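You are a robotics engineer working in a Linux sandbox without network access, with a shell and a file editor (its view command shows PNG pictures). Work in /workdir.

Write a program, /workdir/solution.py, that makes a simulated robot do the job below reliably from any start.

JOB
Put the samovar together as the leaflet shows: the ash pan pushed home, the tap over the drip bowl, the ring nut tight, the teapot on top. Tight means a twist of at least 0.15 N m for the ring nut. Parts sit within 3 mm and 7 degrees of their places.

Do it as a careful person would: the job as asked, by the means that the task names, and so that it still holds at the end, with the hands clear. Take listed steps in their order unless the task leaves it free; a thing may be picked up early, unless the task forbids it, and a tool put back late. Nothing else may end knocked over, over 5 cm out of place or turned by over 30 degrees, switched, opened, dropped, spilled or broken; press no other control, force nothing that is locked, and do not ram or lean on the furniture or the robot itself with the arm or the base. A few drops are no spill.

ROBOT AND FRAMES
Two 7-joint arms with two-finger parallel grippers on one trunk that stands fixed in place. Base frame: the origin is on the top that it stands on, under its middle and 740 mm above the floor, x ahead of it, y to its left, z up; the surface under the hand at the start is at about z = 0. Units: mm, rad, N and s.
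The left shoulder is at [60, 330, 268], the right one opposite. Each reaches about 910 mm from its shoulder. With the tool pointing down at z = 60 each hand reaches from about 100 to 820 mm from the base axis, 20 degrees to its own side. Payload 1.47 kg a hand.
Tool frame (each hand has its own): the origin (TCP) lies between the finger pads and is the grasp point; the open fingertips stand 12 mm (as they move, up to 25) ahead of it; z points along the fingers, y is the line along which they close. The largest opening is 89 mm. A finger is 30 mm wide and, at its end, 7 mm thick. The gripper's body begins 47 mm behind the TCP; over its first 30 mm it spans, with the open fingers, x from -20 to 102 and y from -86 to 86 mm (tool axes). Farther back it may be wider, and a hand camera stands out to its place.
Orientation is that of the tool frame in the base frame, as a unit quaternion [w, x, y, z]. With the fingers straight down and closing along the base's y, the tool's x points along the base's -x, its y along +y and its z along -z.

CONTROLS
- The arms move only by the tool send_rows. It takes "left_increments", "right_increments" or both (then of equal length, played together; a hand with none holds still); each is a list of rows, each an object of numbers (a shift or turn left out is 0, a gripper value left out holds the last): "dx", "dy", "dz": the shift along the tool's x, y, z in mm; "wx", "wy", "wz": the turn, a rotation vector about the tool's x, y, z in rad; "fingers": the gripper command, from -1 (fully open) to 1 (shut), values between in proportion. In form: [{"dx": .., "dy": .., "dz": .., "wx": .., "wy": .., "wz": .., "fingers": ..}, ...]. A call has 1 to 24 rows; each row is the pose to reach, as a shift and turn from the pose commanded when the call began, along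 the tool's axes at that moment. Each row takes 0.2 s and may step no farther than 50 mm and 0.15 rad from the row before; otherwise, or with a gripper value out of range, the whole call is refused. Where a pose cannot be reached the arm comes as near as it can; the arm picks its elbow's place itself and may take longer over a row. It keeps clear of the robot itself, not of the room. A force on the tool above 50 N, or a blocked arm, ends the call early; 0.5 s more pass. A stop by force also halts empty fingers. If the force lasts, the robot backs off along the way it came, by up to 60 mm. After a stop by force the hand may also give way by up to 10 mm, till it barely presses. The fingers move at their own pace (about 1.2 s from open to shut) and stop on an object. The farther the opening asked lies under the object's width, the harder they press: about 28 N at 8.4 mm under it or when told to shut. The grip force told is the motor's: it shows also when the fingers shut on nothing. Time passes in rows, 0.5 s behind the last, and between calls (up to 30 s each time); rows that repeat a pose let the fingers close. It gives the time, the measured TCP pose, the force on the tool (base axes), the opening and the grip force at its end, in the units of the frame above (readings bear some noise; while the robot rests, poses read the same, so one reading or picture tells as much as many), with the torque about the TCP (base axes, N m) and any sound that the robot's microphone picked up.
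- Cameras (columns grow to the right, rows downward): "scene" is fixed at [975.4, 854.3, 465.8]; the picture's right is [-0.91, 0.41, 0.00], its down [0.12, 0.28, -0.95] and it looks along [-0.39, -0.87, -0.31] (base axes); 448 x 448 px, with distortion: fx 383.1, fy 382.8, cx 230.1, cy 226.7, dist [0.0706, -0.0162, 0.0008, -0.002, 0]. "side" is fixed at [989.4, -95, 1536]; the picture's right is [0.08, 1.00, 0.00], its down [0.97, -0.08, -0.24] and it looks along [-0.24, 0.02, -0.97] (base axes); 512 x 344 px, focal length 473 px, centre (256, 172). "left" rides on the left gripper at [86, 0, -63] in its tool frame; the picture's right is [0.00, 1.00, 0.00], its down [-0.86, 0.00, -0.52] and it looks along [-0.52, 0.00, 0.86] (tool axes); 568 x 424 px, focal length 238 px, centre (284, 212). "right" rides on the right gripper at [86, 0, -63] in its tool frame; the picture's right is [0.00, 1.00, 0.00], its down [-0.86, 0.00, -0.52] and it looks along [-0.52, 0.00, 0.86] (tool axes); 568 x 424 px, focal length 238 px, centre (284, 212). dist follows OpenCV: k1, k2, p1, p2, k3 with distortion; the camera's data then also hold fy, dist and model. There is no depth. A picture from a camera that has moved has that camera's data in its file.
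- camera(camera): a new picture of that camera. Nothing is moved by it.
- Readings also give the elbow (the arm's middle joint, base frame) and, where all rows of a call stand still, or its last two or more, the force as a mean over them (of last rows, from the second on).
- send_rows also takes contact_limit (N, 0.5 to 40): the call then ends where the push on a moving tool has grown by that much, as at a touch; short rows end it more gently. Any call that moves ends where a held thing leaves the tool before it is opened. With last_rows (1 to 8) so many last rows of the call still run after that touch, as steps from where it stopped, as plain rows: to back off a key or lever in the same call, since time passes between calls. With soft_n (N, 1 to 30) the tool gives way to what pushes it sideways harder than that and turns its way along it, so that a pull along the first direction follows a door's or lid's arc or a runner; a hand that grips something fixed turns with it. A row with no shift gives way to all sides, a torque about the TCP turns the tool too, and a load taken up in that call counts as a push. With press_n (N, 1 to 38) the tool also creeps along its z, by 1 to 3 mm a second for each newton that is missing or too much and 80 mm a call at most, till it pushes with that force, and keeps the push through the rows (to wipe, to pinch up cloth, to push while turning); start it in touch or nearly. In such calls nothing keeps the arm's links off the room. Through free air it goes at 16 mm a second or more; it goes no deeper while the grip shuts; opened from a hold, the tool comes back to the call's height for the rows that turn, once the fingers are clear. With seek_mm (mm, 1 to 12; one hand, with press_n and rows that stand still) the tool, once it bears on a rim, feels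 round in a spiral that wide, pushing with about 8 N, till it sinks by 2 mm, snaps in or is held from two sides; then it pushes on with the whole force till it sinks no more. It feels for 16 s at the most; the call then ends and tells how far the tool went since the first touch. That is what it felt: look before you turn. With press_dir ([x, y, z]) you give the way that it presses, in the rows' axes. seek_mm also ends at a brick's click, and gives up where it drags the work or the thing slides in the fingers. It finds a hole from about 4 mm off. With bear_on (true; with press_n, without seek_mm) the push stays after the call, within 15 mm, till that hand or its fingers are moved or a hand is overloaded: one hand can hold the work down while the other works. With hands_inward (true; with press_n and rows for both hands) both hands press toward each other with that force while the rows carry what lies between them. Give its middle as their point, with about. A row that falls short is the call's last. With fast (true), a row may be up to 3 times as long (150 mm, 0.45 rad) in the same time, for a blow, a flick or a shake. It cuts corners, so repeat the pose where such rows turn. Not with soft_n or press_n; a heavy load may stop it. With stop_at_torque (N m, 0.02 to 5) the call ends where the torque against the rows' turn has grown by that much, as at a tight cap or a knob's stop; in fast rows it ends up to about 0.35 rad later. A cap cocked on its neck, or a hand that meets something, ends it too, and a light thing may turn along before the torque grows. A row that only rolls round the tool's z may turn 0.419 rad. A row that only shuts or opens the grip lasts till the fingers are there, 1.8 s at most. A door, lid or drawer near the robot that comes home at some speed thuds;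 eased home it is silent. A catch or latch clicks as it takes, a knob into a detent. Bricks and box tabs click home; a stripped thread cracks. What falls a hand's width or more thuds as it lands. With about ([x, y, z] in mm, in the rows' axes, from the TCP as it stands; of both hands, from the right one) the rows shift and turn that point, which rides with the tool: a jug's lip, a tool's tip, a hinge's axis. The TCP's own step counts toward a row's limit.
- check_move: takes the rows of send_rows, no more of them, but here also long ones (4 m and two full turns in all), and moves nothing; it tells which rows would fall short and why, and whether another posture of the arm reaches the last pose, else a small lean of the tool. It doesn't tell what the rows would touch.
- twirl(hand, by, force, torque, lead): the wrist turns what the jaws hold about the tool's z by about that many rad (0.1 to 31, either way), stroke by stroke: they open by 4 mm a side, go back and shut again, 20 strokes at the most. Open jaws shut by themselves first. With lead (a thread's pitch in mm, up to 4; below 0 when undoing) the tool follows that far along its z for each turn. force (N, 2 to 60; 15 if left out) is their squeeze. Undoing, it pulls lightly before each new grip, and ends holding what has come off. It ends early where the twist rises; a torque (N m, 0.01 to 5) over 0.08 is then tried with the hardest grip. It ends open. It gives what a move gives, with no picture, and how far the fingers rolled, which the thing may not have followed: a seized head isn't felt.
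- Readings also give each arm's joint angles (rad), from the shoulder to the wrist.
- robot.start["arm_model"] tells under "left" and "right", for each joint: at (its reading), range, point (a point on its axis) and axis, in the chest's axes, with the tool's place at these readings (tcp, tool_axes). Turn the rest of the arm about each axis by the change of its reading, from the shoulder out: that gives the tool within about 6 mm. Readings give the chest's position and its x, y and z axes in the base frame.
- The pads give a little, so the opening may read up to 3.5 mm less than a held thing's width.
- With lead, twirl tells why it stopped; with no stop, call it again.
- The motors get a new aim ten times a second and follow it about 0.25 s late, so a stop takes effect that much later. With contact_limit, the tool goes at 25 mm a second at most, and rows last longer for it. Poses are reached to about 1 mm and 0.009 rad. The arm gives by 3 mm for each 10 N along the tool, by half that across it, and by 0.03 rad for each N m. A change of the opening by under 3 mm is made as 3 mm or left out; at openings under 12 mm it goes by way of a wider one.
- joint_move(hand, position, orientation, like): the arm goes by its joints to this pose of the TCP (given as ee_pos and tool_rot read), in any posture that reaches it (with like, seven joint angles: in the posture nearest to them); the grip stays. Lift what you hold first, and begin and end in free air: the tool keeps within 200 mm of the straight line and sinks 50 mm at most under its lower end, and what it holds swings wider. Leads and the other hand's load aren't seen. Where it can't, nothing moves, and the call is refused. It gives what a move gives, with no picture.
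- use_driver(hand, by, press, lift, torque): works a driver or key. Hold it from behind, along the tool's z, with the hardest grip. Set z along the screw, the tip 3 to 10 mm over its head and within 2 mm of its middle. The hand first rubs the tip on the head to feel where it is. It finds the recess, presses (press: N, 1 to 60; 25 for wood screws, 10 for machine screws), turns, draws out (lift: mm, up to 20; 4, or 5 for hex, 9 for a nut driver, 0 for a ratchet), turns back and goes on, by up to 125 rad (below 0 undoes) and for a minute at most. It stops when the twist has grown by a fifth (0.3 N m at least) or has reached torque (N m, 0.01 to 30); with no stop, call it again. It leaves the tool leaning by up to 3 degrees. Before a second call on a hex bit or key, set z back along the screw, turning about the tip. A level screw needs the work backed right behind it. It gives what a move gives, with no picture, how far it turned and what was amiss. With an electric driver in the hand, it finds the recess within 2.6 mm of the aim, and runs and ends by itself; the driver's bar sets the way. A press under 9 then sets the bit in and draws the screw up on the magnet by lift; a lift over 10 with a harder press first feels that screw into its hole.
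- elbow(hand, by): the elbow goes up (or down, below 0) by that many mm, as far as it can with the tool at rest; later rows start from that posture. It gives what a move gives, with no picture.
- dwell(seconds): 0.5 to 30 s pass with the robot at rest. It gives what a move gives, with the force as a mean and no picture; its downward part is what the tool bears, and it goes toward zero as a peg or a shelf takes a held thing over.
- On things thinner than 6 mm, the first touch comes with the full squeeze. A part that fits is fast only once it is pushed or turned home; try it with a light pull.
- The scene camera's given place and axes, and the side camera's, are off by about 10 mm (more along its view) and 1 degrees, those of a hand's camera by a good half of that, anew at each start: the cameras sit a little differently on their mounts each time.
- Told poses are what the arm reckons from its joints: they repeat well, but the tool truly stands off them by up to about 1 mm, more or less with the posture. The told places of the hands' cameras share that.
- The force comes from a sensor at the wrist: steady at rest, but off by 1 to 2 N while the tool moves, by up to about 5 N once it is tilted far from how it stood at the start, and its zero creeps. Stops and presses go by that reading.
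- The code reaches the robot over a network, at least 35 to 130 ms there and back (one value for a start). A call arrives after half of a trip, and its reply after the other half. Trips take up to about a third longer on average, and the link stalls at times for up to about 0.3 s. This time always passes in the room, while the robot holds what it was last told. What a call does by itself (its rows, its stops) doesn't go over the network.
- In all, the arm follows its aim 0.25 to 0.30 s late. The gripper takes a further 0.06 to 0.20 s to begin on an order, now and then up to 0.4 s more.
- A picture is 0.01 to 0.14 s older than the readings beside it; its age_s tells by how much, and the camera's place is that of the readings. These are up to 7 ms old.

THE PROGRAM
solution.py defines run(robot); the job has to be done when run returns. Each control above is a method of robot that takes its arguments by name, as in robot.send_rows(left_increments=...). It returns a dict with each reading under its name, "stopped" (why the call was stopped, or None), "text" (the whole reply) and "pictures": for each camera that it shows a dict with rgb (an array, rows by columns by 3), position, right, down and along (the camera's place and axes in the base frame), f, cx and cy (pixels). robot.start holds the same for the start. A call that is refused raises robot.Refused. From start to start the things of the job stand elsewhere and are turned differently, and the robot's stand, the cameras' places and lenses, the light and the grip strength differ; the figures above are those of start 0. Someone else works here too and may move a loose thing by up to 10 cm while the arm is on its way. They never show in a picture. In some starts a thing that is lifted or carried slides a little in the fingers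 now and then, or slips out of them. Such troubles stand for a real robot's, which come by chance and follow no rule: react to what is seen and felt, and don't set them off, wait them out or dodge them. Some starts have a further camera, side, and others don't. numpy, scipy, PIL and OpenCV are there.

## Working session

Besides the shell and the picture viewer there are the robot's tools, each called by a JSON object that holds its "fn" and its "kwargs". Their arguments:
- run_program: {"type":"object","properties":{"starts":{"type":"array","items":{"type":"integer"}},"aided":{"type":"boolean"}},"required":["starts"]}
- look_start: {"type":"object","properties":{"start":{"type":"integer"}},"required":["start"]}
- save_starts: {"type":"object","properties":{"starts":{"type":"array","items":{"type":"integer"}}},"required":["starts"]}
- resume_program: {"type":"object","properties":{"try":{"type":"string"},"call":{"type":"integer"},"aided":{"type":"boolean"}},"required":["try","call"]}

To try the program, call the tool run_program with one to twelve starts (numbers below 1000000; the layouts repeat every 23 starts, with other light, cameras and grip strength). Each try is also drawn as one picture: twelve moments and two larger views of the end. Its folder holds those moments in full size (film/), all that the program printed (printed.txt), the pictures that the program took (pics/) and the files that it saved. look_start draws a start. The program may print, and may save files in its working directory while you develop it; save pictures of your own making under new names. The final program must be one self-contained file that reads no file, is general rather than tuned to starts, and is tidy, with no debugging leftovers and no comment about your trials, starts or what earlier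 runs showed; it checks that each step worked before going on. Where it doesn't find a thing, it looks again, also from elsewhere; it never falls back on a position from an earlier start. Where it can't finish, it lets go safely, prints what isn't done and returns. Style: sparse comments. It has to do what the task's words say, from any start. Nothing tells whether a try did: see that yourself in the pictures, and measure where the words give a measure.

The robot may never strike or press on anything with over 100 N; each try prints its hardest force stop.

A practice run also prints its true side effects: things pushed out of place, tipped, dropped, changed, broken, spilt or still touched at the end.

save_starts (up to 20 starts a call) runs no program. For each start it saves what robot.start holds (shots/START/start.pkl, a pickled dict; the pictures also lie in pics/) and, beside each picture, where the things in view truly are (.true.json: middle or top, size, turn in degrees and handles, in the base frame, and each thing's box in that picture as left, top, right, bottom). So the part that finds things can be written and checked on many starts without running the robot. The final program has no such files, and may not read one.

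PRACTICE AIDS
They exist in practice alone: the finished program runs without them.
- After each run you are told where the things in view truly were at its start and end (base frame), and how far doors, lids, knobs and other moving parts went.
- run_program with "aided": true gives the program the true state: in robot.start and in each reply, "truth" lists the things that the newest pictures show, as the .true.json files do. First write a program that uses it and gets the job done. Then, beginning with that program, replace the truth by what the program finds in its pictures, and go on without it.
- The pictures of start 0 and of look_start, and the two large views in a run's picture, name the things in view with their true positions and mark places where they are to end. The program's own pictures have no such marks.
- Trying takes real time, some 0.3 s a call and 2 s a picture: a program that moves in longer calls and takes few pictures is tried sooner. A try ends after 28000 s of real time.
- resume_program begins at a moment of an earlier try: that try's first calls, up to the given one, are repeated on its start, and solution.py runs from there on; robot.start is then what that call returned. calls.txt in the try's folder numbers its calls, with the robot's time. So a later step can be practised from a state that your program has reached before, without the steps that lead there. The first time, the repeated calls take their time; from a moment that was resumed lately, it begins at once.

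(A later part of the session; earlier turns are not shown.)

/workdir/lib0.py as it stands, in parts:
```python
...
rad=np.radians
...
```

View /workdir/v/a.png

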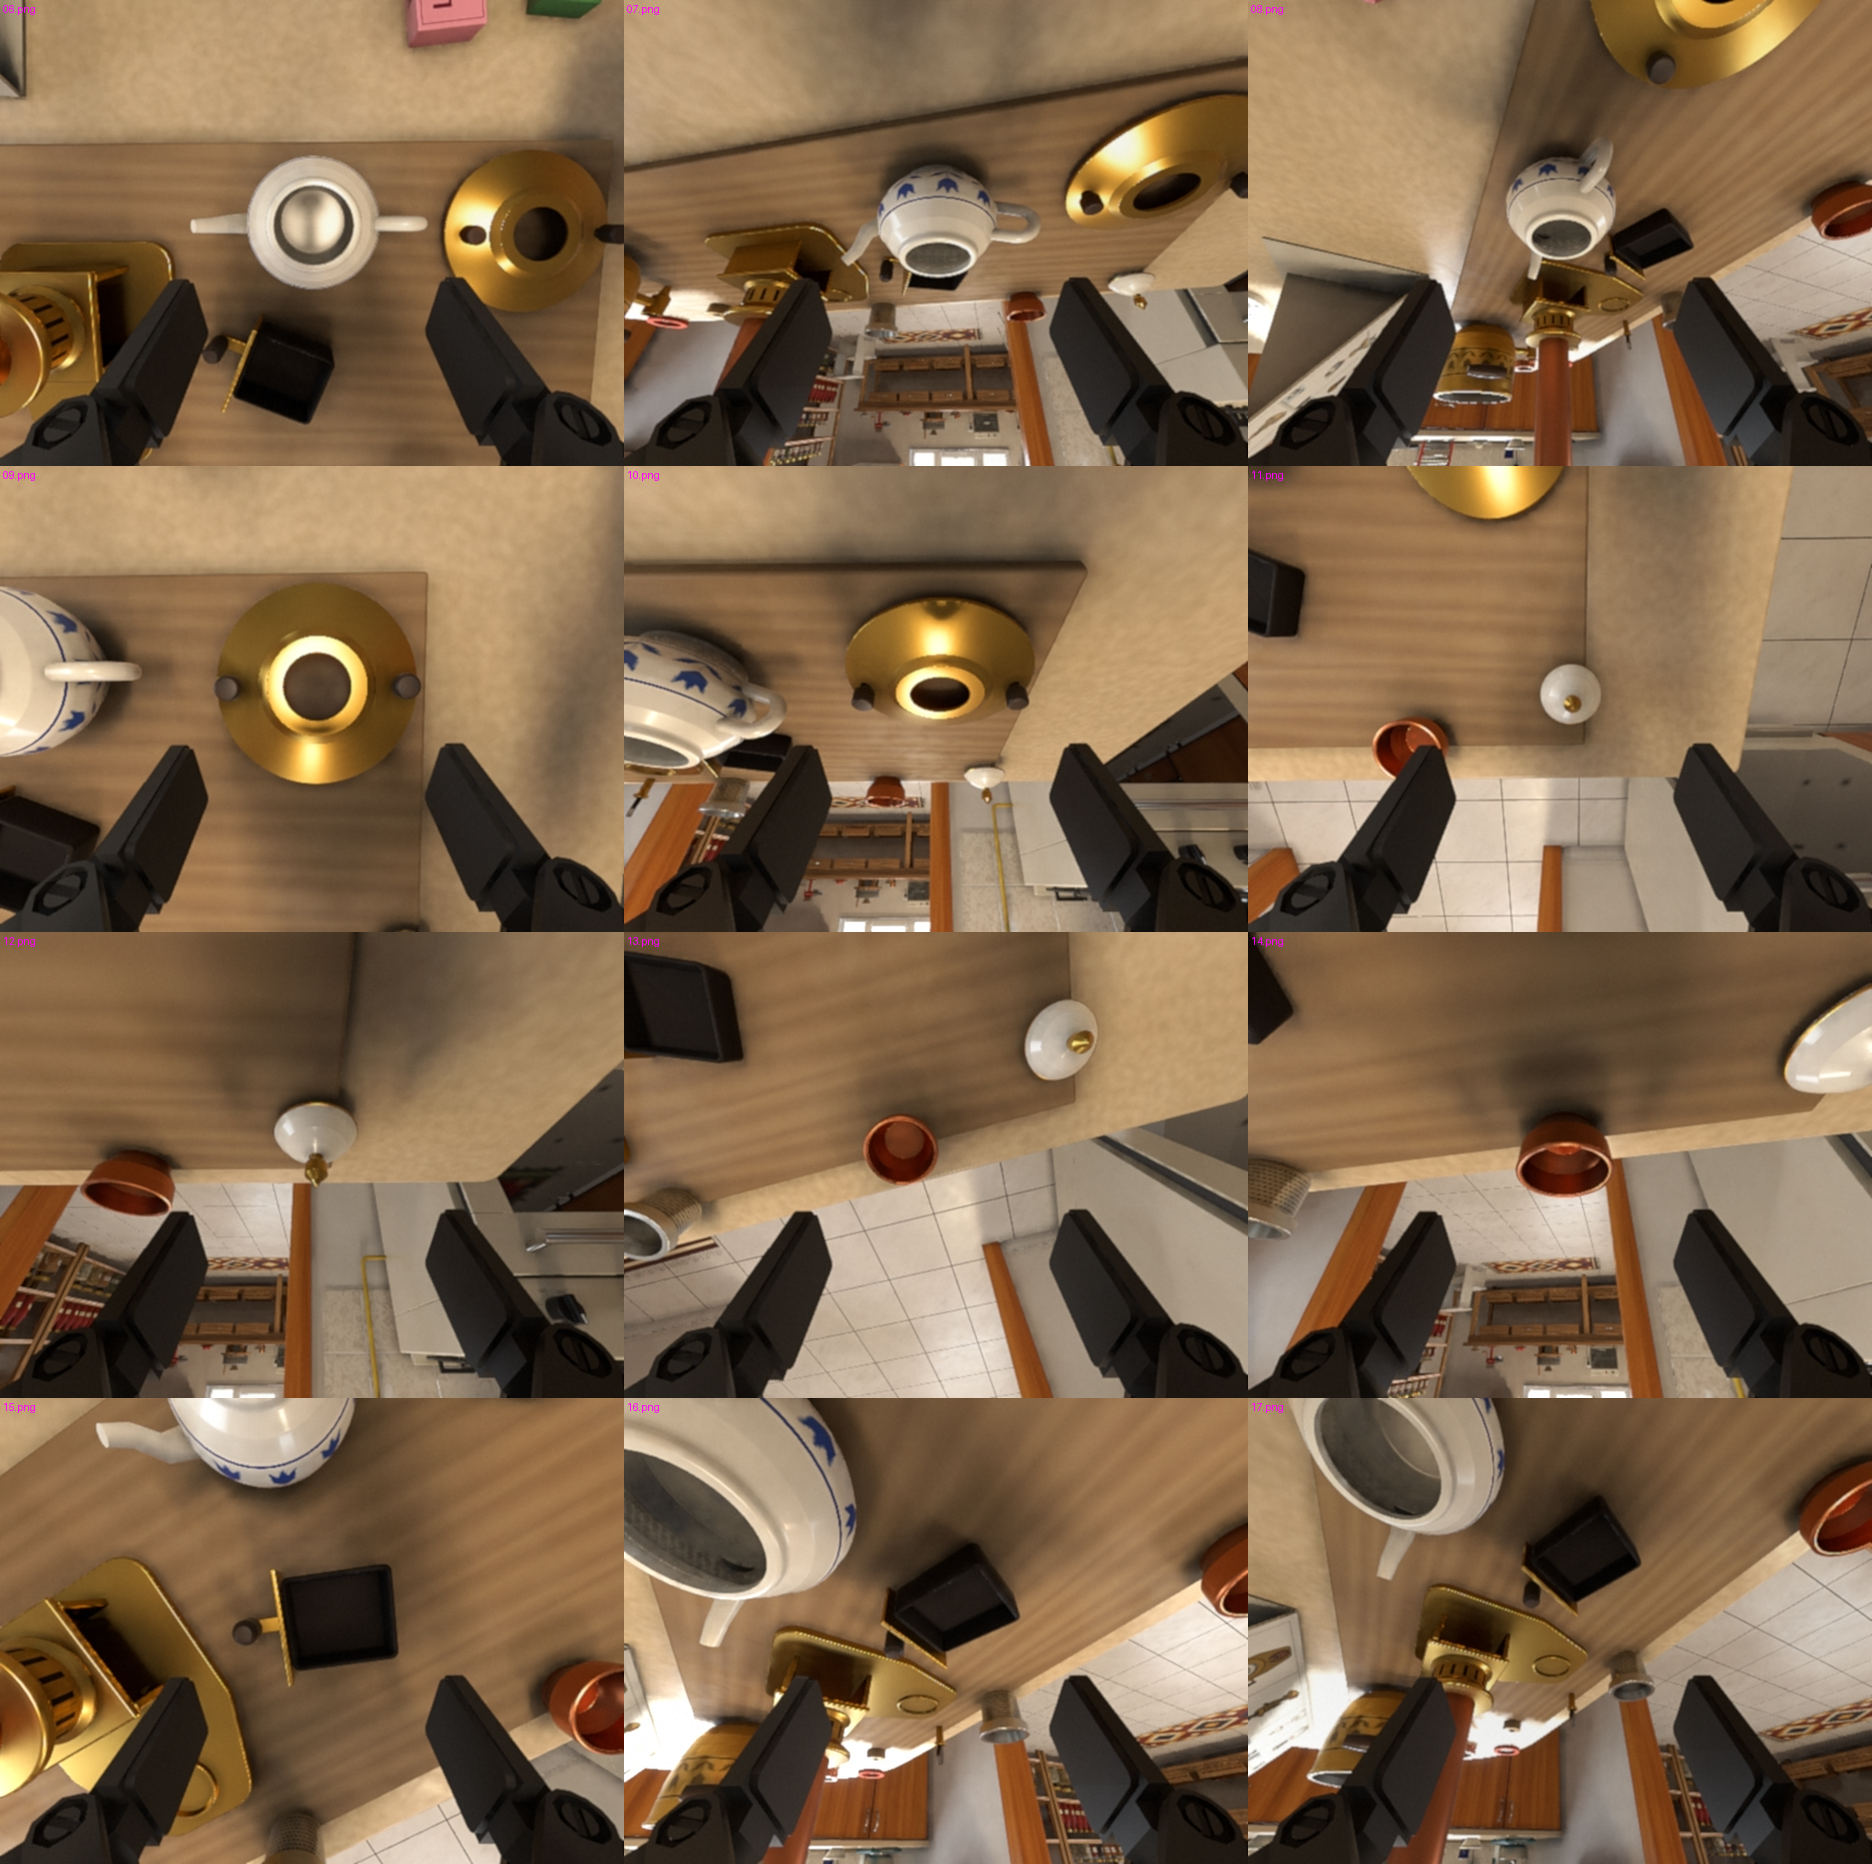

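View /workdir/v/b.png

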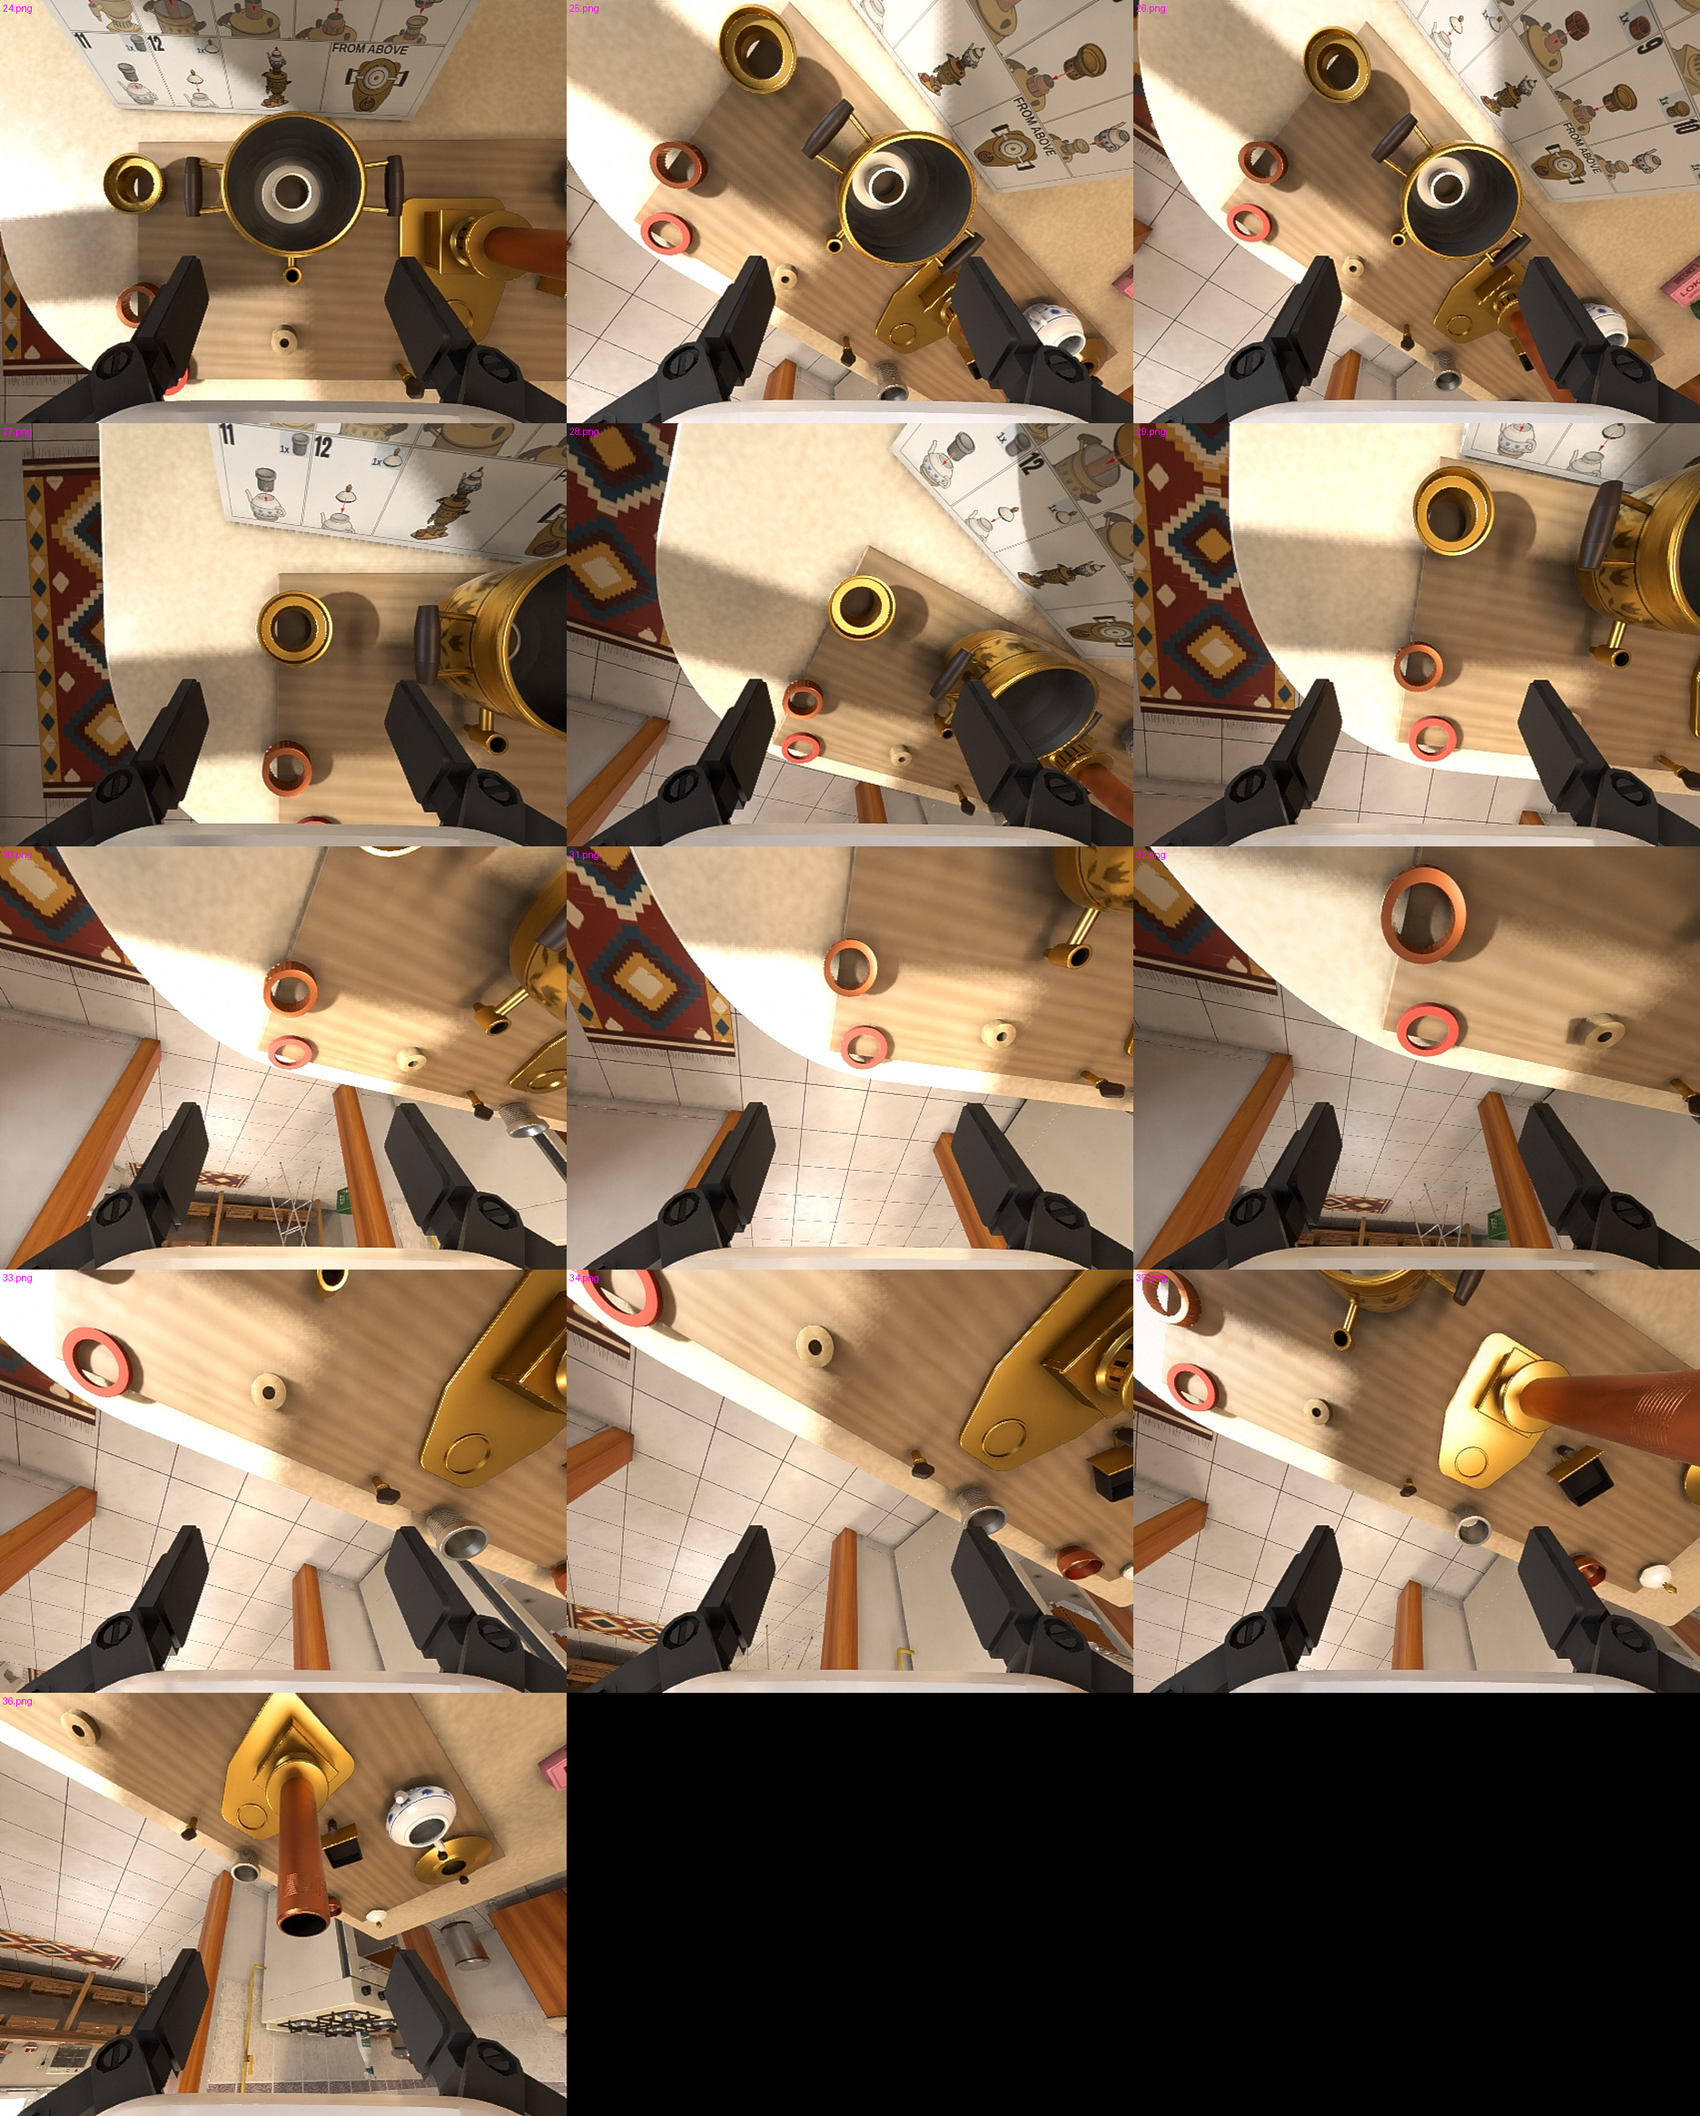

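```bash
cd /workdir; cat > kin_test.py <<'EOF'
import pickle,numpy as np
from lib0 import *
np.set_printoptions(precision=3,suppress=True,linewidth=150)
L=pickle.load(open('runs/004_start17/log.pkl','rb'))
S=pickle.load(open('shots/17/start.pkl','rb'))
def poe(m,q):
    R=np.eye(3);t=np.zeros(3);pts=[];ax=[]
    for i in range(7):
        a=np.array(m['axis'][i]);a/=np.linalg.norm(a);p=np.array(m['point'][i])
        pts.append(R@p+t);ax.append(R@a)
        Ri=Rot.from_rotvec(a*(q[i]-m['at'][i])).as_matrix()
        t=t+R@(p-Ri@p);R=R@Ri
    return R@np.array(m['tcp'])+t,R@np.array(m['tool_axes']).T,np.array(pts),np.array(ax)
for h in('left','right'):
    p,R,pts,ax=poe(S['arm_model'][h],np.zeros(7)); print(h,p,'\n',R,'\n',np.c_[pts,ax])
for l in L[::3]:
    h=l['hand'];p,R,_,_=poe(S['arm_model'][h],l['last'][h+'_joint angles'])
    print(h,p+[0,0,268]-l['pose'][0],np.degrees(Rot.from_matrix(R.T@l['pose'][1]).as_rotvec()),l['last']['chest position'])
for s in range(23):
    S=pickle.load(open(f'shots/{s}/start.pkl','rb'))
    print(s,S['chest position'],S['arm_model']['left']['point'][0],S['arm_model']['right']['point'][0],S['left_ee_pos'],S['right_ee_pos'],S['pictures']['left']['f'],S['pictures']['right']['f'],'dist' in S['pictures']['left'],S['pictures']['left']['rgb'].shape,S['pictures']['scene']['position'],S['pictures']['side']['position'])
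EOF
python3 kin_test.py
```

```text
left [-40.898 330.022 882.244] 
 [[-1.  0. -0.]
 [-0. -1. -0.]
 [-0. -0.  1.]] 
 [[ 60.    330.      0.      0.      0.     -1.   ]
 [ 60.    330.      0.     -0.      1.      0.   ]
 [ 60.028 329.98  293.065  -0.     -0.     -1.   ]
 [112.565 329.968 293.069  -0.      1.     -0.   ]
 [ 35.125 329.985 635.49   -0.      0.     -1.   ]
 [ 35.125 329.985 635.49   -0.      1.      0.   ]
 [-40.886 329.955 732.543   0.      0.     -1.   ]]
right [ -40.892 -329.996  882.35 ] 
 [[-1.  0.  0.]
 [-0. -1.  0.]
 [ 0.  0.  1.]] 
 [[  60.    -330.       0.       0.       0.       1.   ]
 [  60.    -330.       0.       0.       1.       0.   ]
 [  60.058 -330.03   292.982    0.       0.       1.   ]
 [ 112.513 -330.005  293.048    0.       1.      -0.   ]
 [  35.074 -330.052  635.545    0.      -0.       1.   ]
 [  35.074 -330.052  635.545    0.       1.      -0.   ]
 [ -40.945 -330.019  732.55     0.       0.       1.   ]]
left [ 0.105  0.721 -0.426] [-0.02   0.021  0.063] [-0.1, -0.1, 268.0]
left [-0.277 -0.448 -0.249] [-0.073  0.046 -0.063] [-0.1, -0.1, 268.0]
left [-0.184 -0.133  0.319] [-0.014  0.051 -0.053] [-0.1, -0.1, 268.0]
left [ 0.143  0.191 -0.106] [-0.048  0.055 -0.022] [-0.1, -0.1, 268.0]
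left [-0.105  0.211 -0.251] [-0.035 -0.025 -0.016] [-0.1, -0.1, 268.0]
left [ 0.334  0.329 -0.423] [ 0.083 -0.009  0.123] [-0.1, -0.1, 268.0]
right [ 0.4   -0.516  0.534] [-0.051  0.076 -0.117] [-0.1, -0.1, 268.0]
right [0.096 0.515 0.175] [-0.007  0.012  0.079] [-0.1, -0.1, 268.0]
right [ 0.006 -0.788 -0.172] [ 0.022  0.117 -0.096] [-0.1, -0.1, 268.0]
right [ 0.233  0.54  -0.339] [-0.057 -0.041  0.049] [-0.1, -0.1, 268.0]
right [-0.041  0.245 -0.253] [-0.12  -0.109  0.13 ] [-0.1, -0.1, 268.0]
right [-0.072  0.673 -0.759] [ 0.049 -0.032  0.071] [-0.1, -0.1, 268.0]
right [0.304 0.183 0.374] [-0.054  0.091 -0.014] [-0.1, -0.1, 268.0]
0 [-0.1, -0.0, 268.0] [60.0, 330.0, 0.0] [60.0, -330.0, 0.0] [362.6, 147.1, 317.5] [356.6, -159.5, 365.9] 237.5 237.5 False (424, 568, 3) [975.4 854.3 465.8] [ 989.4  -95.  1536. ]
1 [-0.0, 0.1, 267.9] [60.0, 330.0, 0.0] [60.0, -330.0, 0.0] [372.2, 122.0, 346.0] [342.3, -190.6, 344.1] 237.5 237.5 False (424, 568, 3) [1037.1  738.5  525.1] [ 891.5   -6.4 1178.5]
2 [-0.1, -0.0, 268.0] [60.0, 330.0, 0.0] [60.0, -330.0, 0.0] [460.2, 343.2, 355.9] [380.4, -92.8, 383.3] 237.5 237.5 False (424, 568, 3) [1305.6 -703.   398.4] [ 344.   -91.9 1189.8]
3 [0.1, -0.1, 268.0] [60.0, 330.0, 0.0] [60.0, -330.0, 0.0] [353.2, 168.9, 354.1] [363.0, -146.7, 345.1] 237.5 237.5 False (424, 568, 3) [1137.1 -980.7  503. ] [ 553.4 -194.3 1230.6]
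4 [0.0, 0.0, 268.0] [60.0, 330.0, 0.0] [60.0, -330.0, 0.0] [338.1, 198.9, 345.8] [369.2, -130.2, 342.3] 237.5 237.5 False (424, 568, 3) [  787.1 -1023.3   590.3] [ 759.7  -98.3 1239.9]
5 [0.1, 0.1, 267.9] [60.0, 330.0, 0.0] [60.0, -330.0, 0.0] [426.6, 511.4, 324.0] [462.6, 12.0, 344.5] 237.5 237.5 False (424, 568, 3) [ 760.  1086.4  594.2] [ 959.   139.9 1526.8]
6 [0.1, -0.2, 268.0] [60.0, 330.0, 0.0] [60.0, -330.0, 0.0] [369.1, 128.9, 337.5] [363.1, -146.3, 343.4] 237.5 237.5 False (424, 568, 3) [1023.6 1109.2  653.3] [ 972.1 -280.8 1144.6]
7 [0.1, 0.0, 267.9] [60.0, 330.0, 0.0] [60.0, -330.0, 0.0] [369.0, 131.0, 346.5] [364.2, -144.4, 397.8] 237.5 237.5 False (424, 568, 3) [ 1012.2 -1027.5   452.6] [ 930.1 -401.2 1148.8]
8 [0.0, 0.0, 268.1] [60.0, 330.0, 0.0] [60.0, -330.0, 0.0] [374.9, 112.5, 344.2] [355.2, -165.5, 416.3] 237.5 237.5 False (424, 568, 3) [1090.  1082.5  556.3] [ 769.4  -39.7 1189.4]
9 [-0.1, -0.1, 268.0] [60.0, 330.0, 0.0] [60.0, -330.0, 0.0] [364.4, 143.2, 313.2] [345.2, -185.3, 332.0] 237.5 237.5 False (424, 568, 3) [  329.5 -1402.9   752.3] [ 754.9 -460.1 1133.3]
10 [-0.0, 0.0, 268.1] [60.0, 330.0, 0.0] [60.0, -330.0, 0.0] [376.5, 108.5, 378.3] [357.6, -158.8, 412.8] 237.5 237.5 False (424, 568, 3) [1312.8  521.8  581.1] [ 784.1 -287.9 1257.2]
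11 [0.1, 0.1, 268.1] [60.0, 330.0, 0.0] [60.0, -330.0, 0.0] [377.3, 104.6, 361.5] [359.1, -156.2, 325.2] 237.5 237.5 False (424, 568, 3) [1291.  -971.3  377.3] [ 772.8 -236.7 1235.3]
12 [0.1, -0.0, 267.9] [60.0, 330.0, 0.0] [60.0, -330.0, 0.0] [368.7, 132.4, 325.5] [349.3, -176.1, 414.4] 237.5 237.5 False (424, 568, 3) [1202.5 -895.7  456.2] [ 887.8  -29.5 1548.7]
13 [0.1, 0.2, 268.0] [60.0, 330.0, 0.0] [60.0, -330.0, 0.0] [376.9, 105.4, 331.5] [315.2, -638.4, 319.6] 237.5 237.5 False (424, 568, 3) [ 1009.9 -1100.5   415.1] [ 838.7  -80.2 1185.5]
14 [0.2, -0.2, 267.9] [60.0, 330.0, 0.0] [60.0, -330.0, 0.0] [351.6, 172.8, 386.6] [355.0, -164.6, 370.4] 237.5 237.5 False (424, 568, 3) [1296.5 -836.9  446. ] [ 873.1 -188.9 1200.8]
15 [-0.2, 0.0, 268.0] [60.0, 330.0, 0.0] [60.0, -330.0, 0.0] [363.2, 147.0, 318.7] [410.9, -213.0, 322.0] 237.5 237.5 False (424, 568, 3) [ 1224.2 -1262.1   613.6] [ 985.  -190.7 1131.2]
16 [-0.1, 0.0, 267.9] [60.0, 330.0, 0.0] [60.0, -330.0, 0.0] [344.4, 186.3, 346.4] [360.9, -152.3, 396.2] 237.5 237.5 False (424, 568, 3) [1222.1 -797.1  602.6] [ 548.7  -92.4 1220.1]
17 [-0.1, -0.1, 268.0] [60.0, 330.0, 0.0] [60.0, -330.0, 0.0] [375.5, 110.6, 389.1] [320.1, -225.2, 384.3] 237.5 237.5 False (424, 568, 3) [ 1240.5 -1238.9   480.7] [1066.9  131.1 1458.7]
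18 [0.1, -0.2, 267.9] [60.0, 330.0, 0.0] [60.0, -330.0, 0.0] [378.9, 98.4, 328.9] [416.8, -256.1, 396.7] 237.5 237.5 False (424, 568, 3) [1284.4 -854.   460.4] [ 879.8  -39.2 1159.3]
19 [0.1, -0.1, 268.0] [60.0, 330.0, 0.0] [60.0, -330.0, 0.0] [369.4, 130.8, 402.2] [423.8, -269.5, 362.6] 237.5 237.5 False (424, 568, 3) [ 1215.8 -1001.6   519.2] [ 969.9 -321.1 1200.1]
20 [-0.1, 0.0, 268.1] [60.0, 330.0, 0.0] [60.0, -330.0, 0.0] [362.1, 148.4, 359.3] [357.9, -158.4, 401.1] 237.5 237.5 False (424, 568, 3) [1311.2 -701.5  536.3] [ 856.2 -118.1 1162.7]
21 [-0.1, 0.1, 268.1] [60.0, 330.0, 0.0] [60.0, -330.0, 0.0] [364.0, 144.6, 348.7] [391.9, -246.5, 345.5] 237.5 237.5 False (424, 568, 3) [1183.3 -985.3  464.7] [ 970.3 -438.  1133.9]
22 [0.0, -0.1, 267.8] [60.0, 330.0, 0.0] [60.0, -330.0, 0.0] [369.2, 131.5, 364.5] [368.5, -131.4, 385.2] 237.5 237.5 False (424, 568, 3) [1458.5 -720.1  434.4] [ 986.1 -283.2 1163.8]
```

```bash
cd /workdir; cat > ba_test.py <<'EOF'
import pickle,numpy as np,cv2,time,sys
from lib0 import *
from scipy.optimize import least_squares
np.set_printoptions(precision=3,suppress=True,linewidth=150)
L=pickle.load(open('runs/004_start17/log.pkl','rb'))
def camof(p): 
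    R=np.c_[p['right'],p['down'],p['along']]; u,_,v=np.linalg.svd(R); return np.array(p['position'],float),u@v
M=[]
for l in L:
    c,R=camof(l['pic']); p,Rt=l['pose']; M.append(np.r_[Rt.T@(c-p),(Rt.T@R)[:,2]])
print(np.mean(M,0),np.std(M,0))
sift=cv2.SIFT_create(nfeatures=1500,contrastThreshold=0.015,enable_precise_upscale=True)
def feats(p):
    g=cv2.cvtColor(p['rgb'],cv2.COLOR_RGB2GRAY); m=np.full(g.shape,255,np.uint8)
    cv2.fillPoly(m,[np.array([[140,240],[205,240],[205,330],[150,395],[420,395],[370,330],[370,240],[435,240],[568,370],[568,424],[0,424],[0,370]])],0)
    k,d=sift.detectAndCompute(g,m); return np.array([x.pt for x in k]),np.sqrt(d/d.sum(1,keepdims=True)),np.array([x.size for x in k])
def calib(pics,free_f=False):
    F=[feats(p) for p in pics]; C=[camof(p) for p in pics]; pairs=[]
    def rays(uv,x): 
        r=np.c_[(uv-[284+x[7],212+x[8]])/(237.5+x[6])]; r=r*(1+x[9]*(r**2).sum(1))[:,None]; return np.c_[r,np.ones(len(uv))]
    def epi(x,i,j,a,b):
        dR=Rot.from_rotvec(x[3:6]/100).as_matrix()
        Ri,Rj=C[i][1]@dR,C[j][1]@dR
        t=(C[j][0]+C[j][1]@x[:3])-(C[i][0]+C[i][1]@x[:3])
        ra,rb=rays(a,x)@Ri.T,rays(b,x)@Rj.T
        la,lb=np.cross(t,rb)@Ri,np.cross(t,ra)@Rj
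        return 237.5*(np.cross(t,ra)*rb).sum(1)/np.sqrt((la[:,:2]**2).sum(1)+(lb[:,:2]**2).sum(1))
    for i in range(len(pics)):
        for j in range(i):
            if np.linalg.norm(C[i][0]-C[j][0])<40: continue
            m=cv2.BFMatcher().knnMatch(F[i][1],F[j][1],k=2)
            m=[a for a,b in m if a.distance<.75*b.distance and F[i][2][a.queryIdx]<12]
            if len(m)<5: continue
            a=F[i][0][[k.queryIdx for k in m]];b=F[j][0][[k.trainIdx for k in m]]
            ok=abs(epi(np.zeros(10),i,j,a,b))<12
            if ok.sum()>=5: pairs.append((i,j,a[ok],b[ok]))
    x=np.zeros(10)
    w=np.array([.05,.05,.05,.3,.3,.3]+([.01]*4 if free_f else [100,.01,.01,1e4]))
    for sc in(3,1,.4):
        s=least_squares(lambda x:np.r_[np.concatenate([epi(x,*p) for p in pairs]),x*w],x,loss='cauchy',f_scale=sc); x=s.x
    r=s.fun[:-10]; print(len(r),'med',np.median(abs(r)),'x',x,'sd',np.sqrt(np.diag(np.linalg.inv(s.jac.T@s.jac)))*.4)
    return x
if __name__=='__main__':
  for h in('left','right'):
    P=[l['pic'] for l in L if l['hand']==h]
    t=time.time();calib(P[:6]);print(time.time()-t);calib(P[6:]);calib(P);calib(P,True)
EOF
python3 ba_test.py
```

```text
[ 86.449  -0.102 -63.112  -0.518  -0.001   0.856] [0.257 0.37  0.212 0.001 0.001 0.   ]
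669 med 0.36066880241420746 x [-1.42   9.219 17.875 -0.025 -0.525  1.5    0.    -2.044  1.957 -0.   ] sd [0.272 0.482 1.283 0.097 0.09  0.225 0.004 0.312 0.481 0.   ]
0.8003616333007812
514 med 0.34424859623471943 x [-2.301 11.304  4.607 -0.59   0.15   0.462 -0.    -1.49   2.198  0.   ] sd [0.293 0.442 0.509 0.358 0.129 0.114 0.004 0.505 0.911 0.   ]
1448 med 0.49625082301389556 x [-2.029  8.984  7.148 -0.026 -0.214  0.673 -0.    -1.735  1.394 -0.   ] sd [0.174 0.203 0.22  0.083 0.051 0.056 0.004 0.242 0.28  0.   ]
1448 med 0.5026117822454952 x [-2.011  9.341  6.765  0.035 -0.173  0.701 -0.33  -1.545  1.519 -0.003] sd [0.181 0.239 0.343 0.09  0.052 0.059 0.317 0.252 0.32  0.001]
1114 med 0.7129530227442953 x [ -2.576   0.289 -14.447   0.272  -0.864   0.299   0.      1.562  -2.046   0.   ] sd [0.313 0.419 0.922 0.098 0.069 0.238 0.004 0.168 0.332 0.   ]
0.82120680809021
1227 med 0.5139480887088824 x [-4.677  4.621 -6.264  0.227 -0.715 -0.525 -0.    -0.044 -0.038  0.   ] sd [0.477 0.481 0.216 0.069 0.077 0.039 0.004 0.287 0.31  0.   ]
5287 med 0.7359002091547848 x [-5.156  3.337 -7.21   0.169 -0.847 -0.426  1.037 -0.116  0.038  0.   ] sd [0.148 0.149 0.247 0.034 0.039 0.022 0.169 0.126 0.139 0.   ]
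5287 med 0.7226208886819864 x [-4.985  3.138 -7.313  0.084 -0.793 -0.428  1.329  0.126  0.149  0.001] sd [0.159 0.166 0.251 0.045 0.043 0.022 0.191 0.138 0.147 0.   ]
```

```bash
cd /workdir; cat > ba2.py <<'EOF'
from ba_test import *
def calib2(pics,sp=.5,sr=.1,verbose=True):
    F=[feats(p) for p in pics]; C=[camof(p) for p in pics]; n=len(pics)
    I=[];J=[];A=[];B=[]
    for i in range(n):
        for j in range(i):
            if np.linalg.norm(C[i][0]-C[j][0])<30: continue
            m=cv2.BFMatcher().knnMatch(F[i][1],F[j][1],k=2)
            m=[a for a,b in m if a.distance<.75*b.distance and F[i][2][a.queryIdx]<10]
            if len(m)<8: continue
            A+=[F[i][0][k.queryIdx] for k in m];B+=[F[j][0][k.trainIdx] for k in m];I+=[i]*len(m);J+=[j]*len(m)
    I,J,A,B=map(np.array,(I,J,A,B))
    A=np.c_[(A-[283.5,211.5])/237.5,np.ones(len(A))];B=np.c_[(B-[283.5,211.5])/237.5,np.ones(len(A))]
    c0=np.array([c[0] for c in C]);R0=np.array([c[1] for c in C])
    def epi(x):
        d=x[8:].reshape(n,6)
        R=Rot.from_rotvec(d[:,3:]*rad(sr)).as_matrix()@R0@Rot.from_rotvec(x[3:6]/100).as_matrix()
        c=c0+R0@x[:3]+d[:,:3]*sp
        t=c[J]-c[I]
        def un(A): 
            a=A.copy();a[:,:2]*=(1+x[6]/100+x[7]/100*(a[:,:2]**2).sum(1))[:,None];return a
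        ra,rb=np.einsum('nij,nj->ni',R[I],un(A)),np.einsum('nij,nj->ni',R[J],un(B))
        la,lb=np.einsum('ni,nij->nj',np.cross(t,rb),R[I]),np.einsum('ni,nij->nj',np.cross(t,ra),R[J])
        return 237.5*(np.cross(t,ra)*rb).sum(1)/np.sqrt((la[:,:2]**2).sum(1)+(lb[:,:2]**2).sum(1))
    x=np.zeros(8+6*n); ok=abs(epi(x))<12; I,J,A,B=I[ok],J[ok],A[ok],B[ok]
    w=np.r_[[.15]*3,[.8]*3,1,1,np.ones(6*n)]
    for sc in(3,1,.5,.3,.3,.3):
        r=epi(x); ww=1/np.sqrt(1+(r/sc)**2)/max(sc,.5)
        s=least_squares(lambda x:np.r_[epi(x)*ww,x*w],x,max_nfev=4); x=s.x
    r=epi(x); print(len(r),'med',np.median(abs(r)),'x',x[:8],'sd',np.sqrt(np.diag(np.linalg.inv(s.jac.T@s.jac)))[:8])
    if verbose: print(x[8:].reshape(n,6)*([sp]*3+[sr]*3))
    return x
if __name__=='__main__':
  for h in('left','right'):
    P=[l['pic'] for l in L if l['hand']==h]
    calib2(P[:6]);calib2(P[6:],verbose=False);calib2(P)
EOF
python3 ba2.py
```

```text
[ 86.449  -0.102 -63.112  -0.518  -0.001   0.856] [0.257 0.37  0.212 0.001 0.001 0.   ]
655 med 0.16292060939609596 x [-1.907  8.004  4.387  0.307  0.106  0.293 -0.734 -0.727] sd [0.469 0.52  3.846 0.157 0.15  0.332 0.505 0.424]
[[-0.236  0.297 -0.012  0.038  0.04  -0.098]
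 [-0.021 -0.038  0.067  0.035 -0.057 -0.048]
 [ 0.11  -0.171  0.268 -0.004 -0.002  0.007]
 [ 0.041  0.161 -0.013 -0.015 -0.025  0.003]
 [-0.017 -0.135 -0.138 -0.024  0.047  0.053]
 [ 0.123 -0.113 -0.172 -0.01  -0.007  0.087]]
539 med 0.34286907024314156 x [-2.506  2.     4.323 -0.025  0.637  0.18  -0.271  0.26 ] sd [0.801 1.222 1.566 0.266 0.251 0.201 0.3   0.274]
1460 med 0.3089450344798679 x [-1.455  7.421  6.426  0.149  0.077  0.604  0.01   0.108] sd [0.317 0.379 0.577 0.113 0.1   0.123 0.19  0.16 ]
[[-0.219  0.34   0.017  0.058  0.038 -0.086]
 [-0.094 -0.135  0.268  0.052 -0.031 -0.027]
 [ 0.121  0.06   0.252 -0.    -0.059 -0.04 ]
 [-0.099  0.297 -0.129 -0.047 -0.071  0.01 ]
 [-0.27   0.046 -0.032 -0.024  0.077  0.081]
 [ 0.183 -0.114 -0.227  0.018 -0.007  0.077]
 [ 0.034 -0.381  0.011 -0.057 -0.015 -0.06 ]
 [ 0.072  0.126 -0.187 -0.008  0.044  0.025]
 [ 0.195  0.032  0.4    0.027 -0.012  0.063]
 [-0.152 -0.132 -0.117 -0.006  0.021 -0.007]
 [ 0.233  0.233 -0.01   0.014  0.005  0.017]
 [ 0.175 -0.188 -0.111  0.001 -0.004  0.02 ]
 [ 0.063 -0.072  0.053 -0.008 -0.001  0.004]
 [-0.119 -0.012  0.05  -0.019  0.032 -0.014]
 [-0.56  -0.021 -0.791  0.039  0.002 -0.012]
 [ 0.195  0.28   0.088  0.004 -0.003  0.   ]
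 [ 0.011 -0.343  0.01  -0.031 -0.04   0.013]
 [ 0.231 -0.016  0.453  0.018 -0.026 -0.008]]
1278 med 0.43289482164191107 x [-5.525  0.433 -9.712 -0.102 -0.763 -1.106 -2.568 -1.256] sd [0.565 0.595 3.643 0.157 0.148 0.432 0.482 0.294]
[[ 0.573  0.132 -0.221  0.058 -0.168  0.045]
 [ 0.686  0.112 -1.022  0.078 -0.086 -0.043]
 [-0.281 -0.706 -0.048 -0.064  0.002  0.212]
 [-0.285  0.571  0.589  0.071  0.095 -0.127]
 [-0.388  0.334  0.291  0.094  0.039 -0.057]
 [-0.305 -0.444  0.412 -0.136  0.127  0.064]]
1333 med 0.49403697393404306 x [-4.833  4.613 -5.895  0.307 -0.711 -0.486  0.159 -0.197] sd [0.924 0.702 0.935 0.179 0.139 0.119 0.239 0.108]
5428 med 0.7824997569688004 x [-4.434  2.593 -8.288  0.279 -0.806 -0.433 -1.288 -0.501] sd [0.269 0.327 0.675 0.085 0.072 0.096 0.139 0.075]
[[ 0.891  0.089 -1.48  -0.035 -0.132  0.087]
 [-0.132  0.201 -1.96   0.158 -0.164 -0.099]
 [-0.403 -1.323 -1.2   -0.026 -0.204  0.099]
 [ 0.09   0.551 -0.256 -0.031 -0.07  -0.048]
 [ 0.13   0.558 -1.154  0.124 -0.057 -0.02 ]
 [-0.213 -0.561  0.169 -0.036  0.089  0.244]
 [-0.019  0.069  0.58  -0.095  0.009  0.239]
 [ 0.312  0.526  3.712  0.145  0.269 -0.291]
 [-0.1    0.918  2.899  0.036  0.174 -0.305]
 [-0.552 -0.129 -0.136  0.072 -0.188  0.129]
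 [-0.088 -0.114  0.134 -0.026 -0.111  0.007]
 [-0.153 -0.225 -0.35   0.06  -0.13   0.047]
 [-0.113 -0.122  0.084  0.025  0.138  0.018]
 [ 0.08   0.179 -0.618  0.051  0.035 -0.026]
 [ 0.273 -0.075 -0.316  0.013  0.102  0.001]
 [ 0.167 -0.009  0.162 -0.034 -0.016  0.036]
 [ 0.209 -0.257 -0.112 -0.095  0.026  0.038]
 [-0.305  0.064 -0.063 -0.038 -0.07   0.041]
 [-0.072 -0.341 -0.094 -0.114  0.089 -0.132]]
```

```bash
cd /workdir; python3 -c "
from PIL import Image
import numpy as np
a=np.array(Image.open('d4/27.png').convert('RGB'))[230:,:]; b=np.array(Image.open('d4/09.png').convert('RGB'))[230:,:]
im=np.vstack([a,b]).astype(float)/255
im=(im**.55*255).astype(np.uint8)
Image.fromarray(im).resize((568*3,im.shape[0]*3),Image.BICUBIC).save('v/a.png')"
```

```text
(no output)
```

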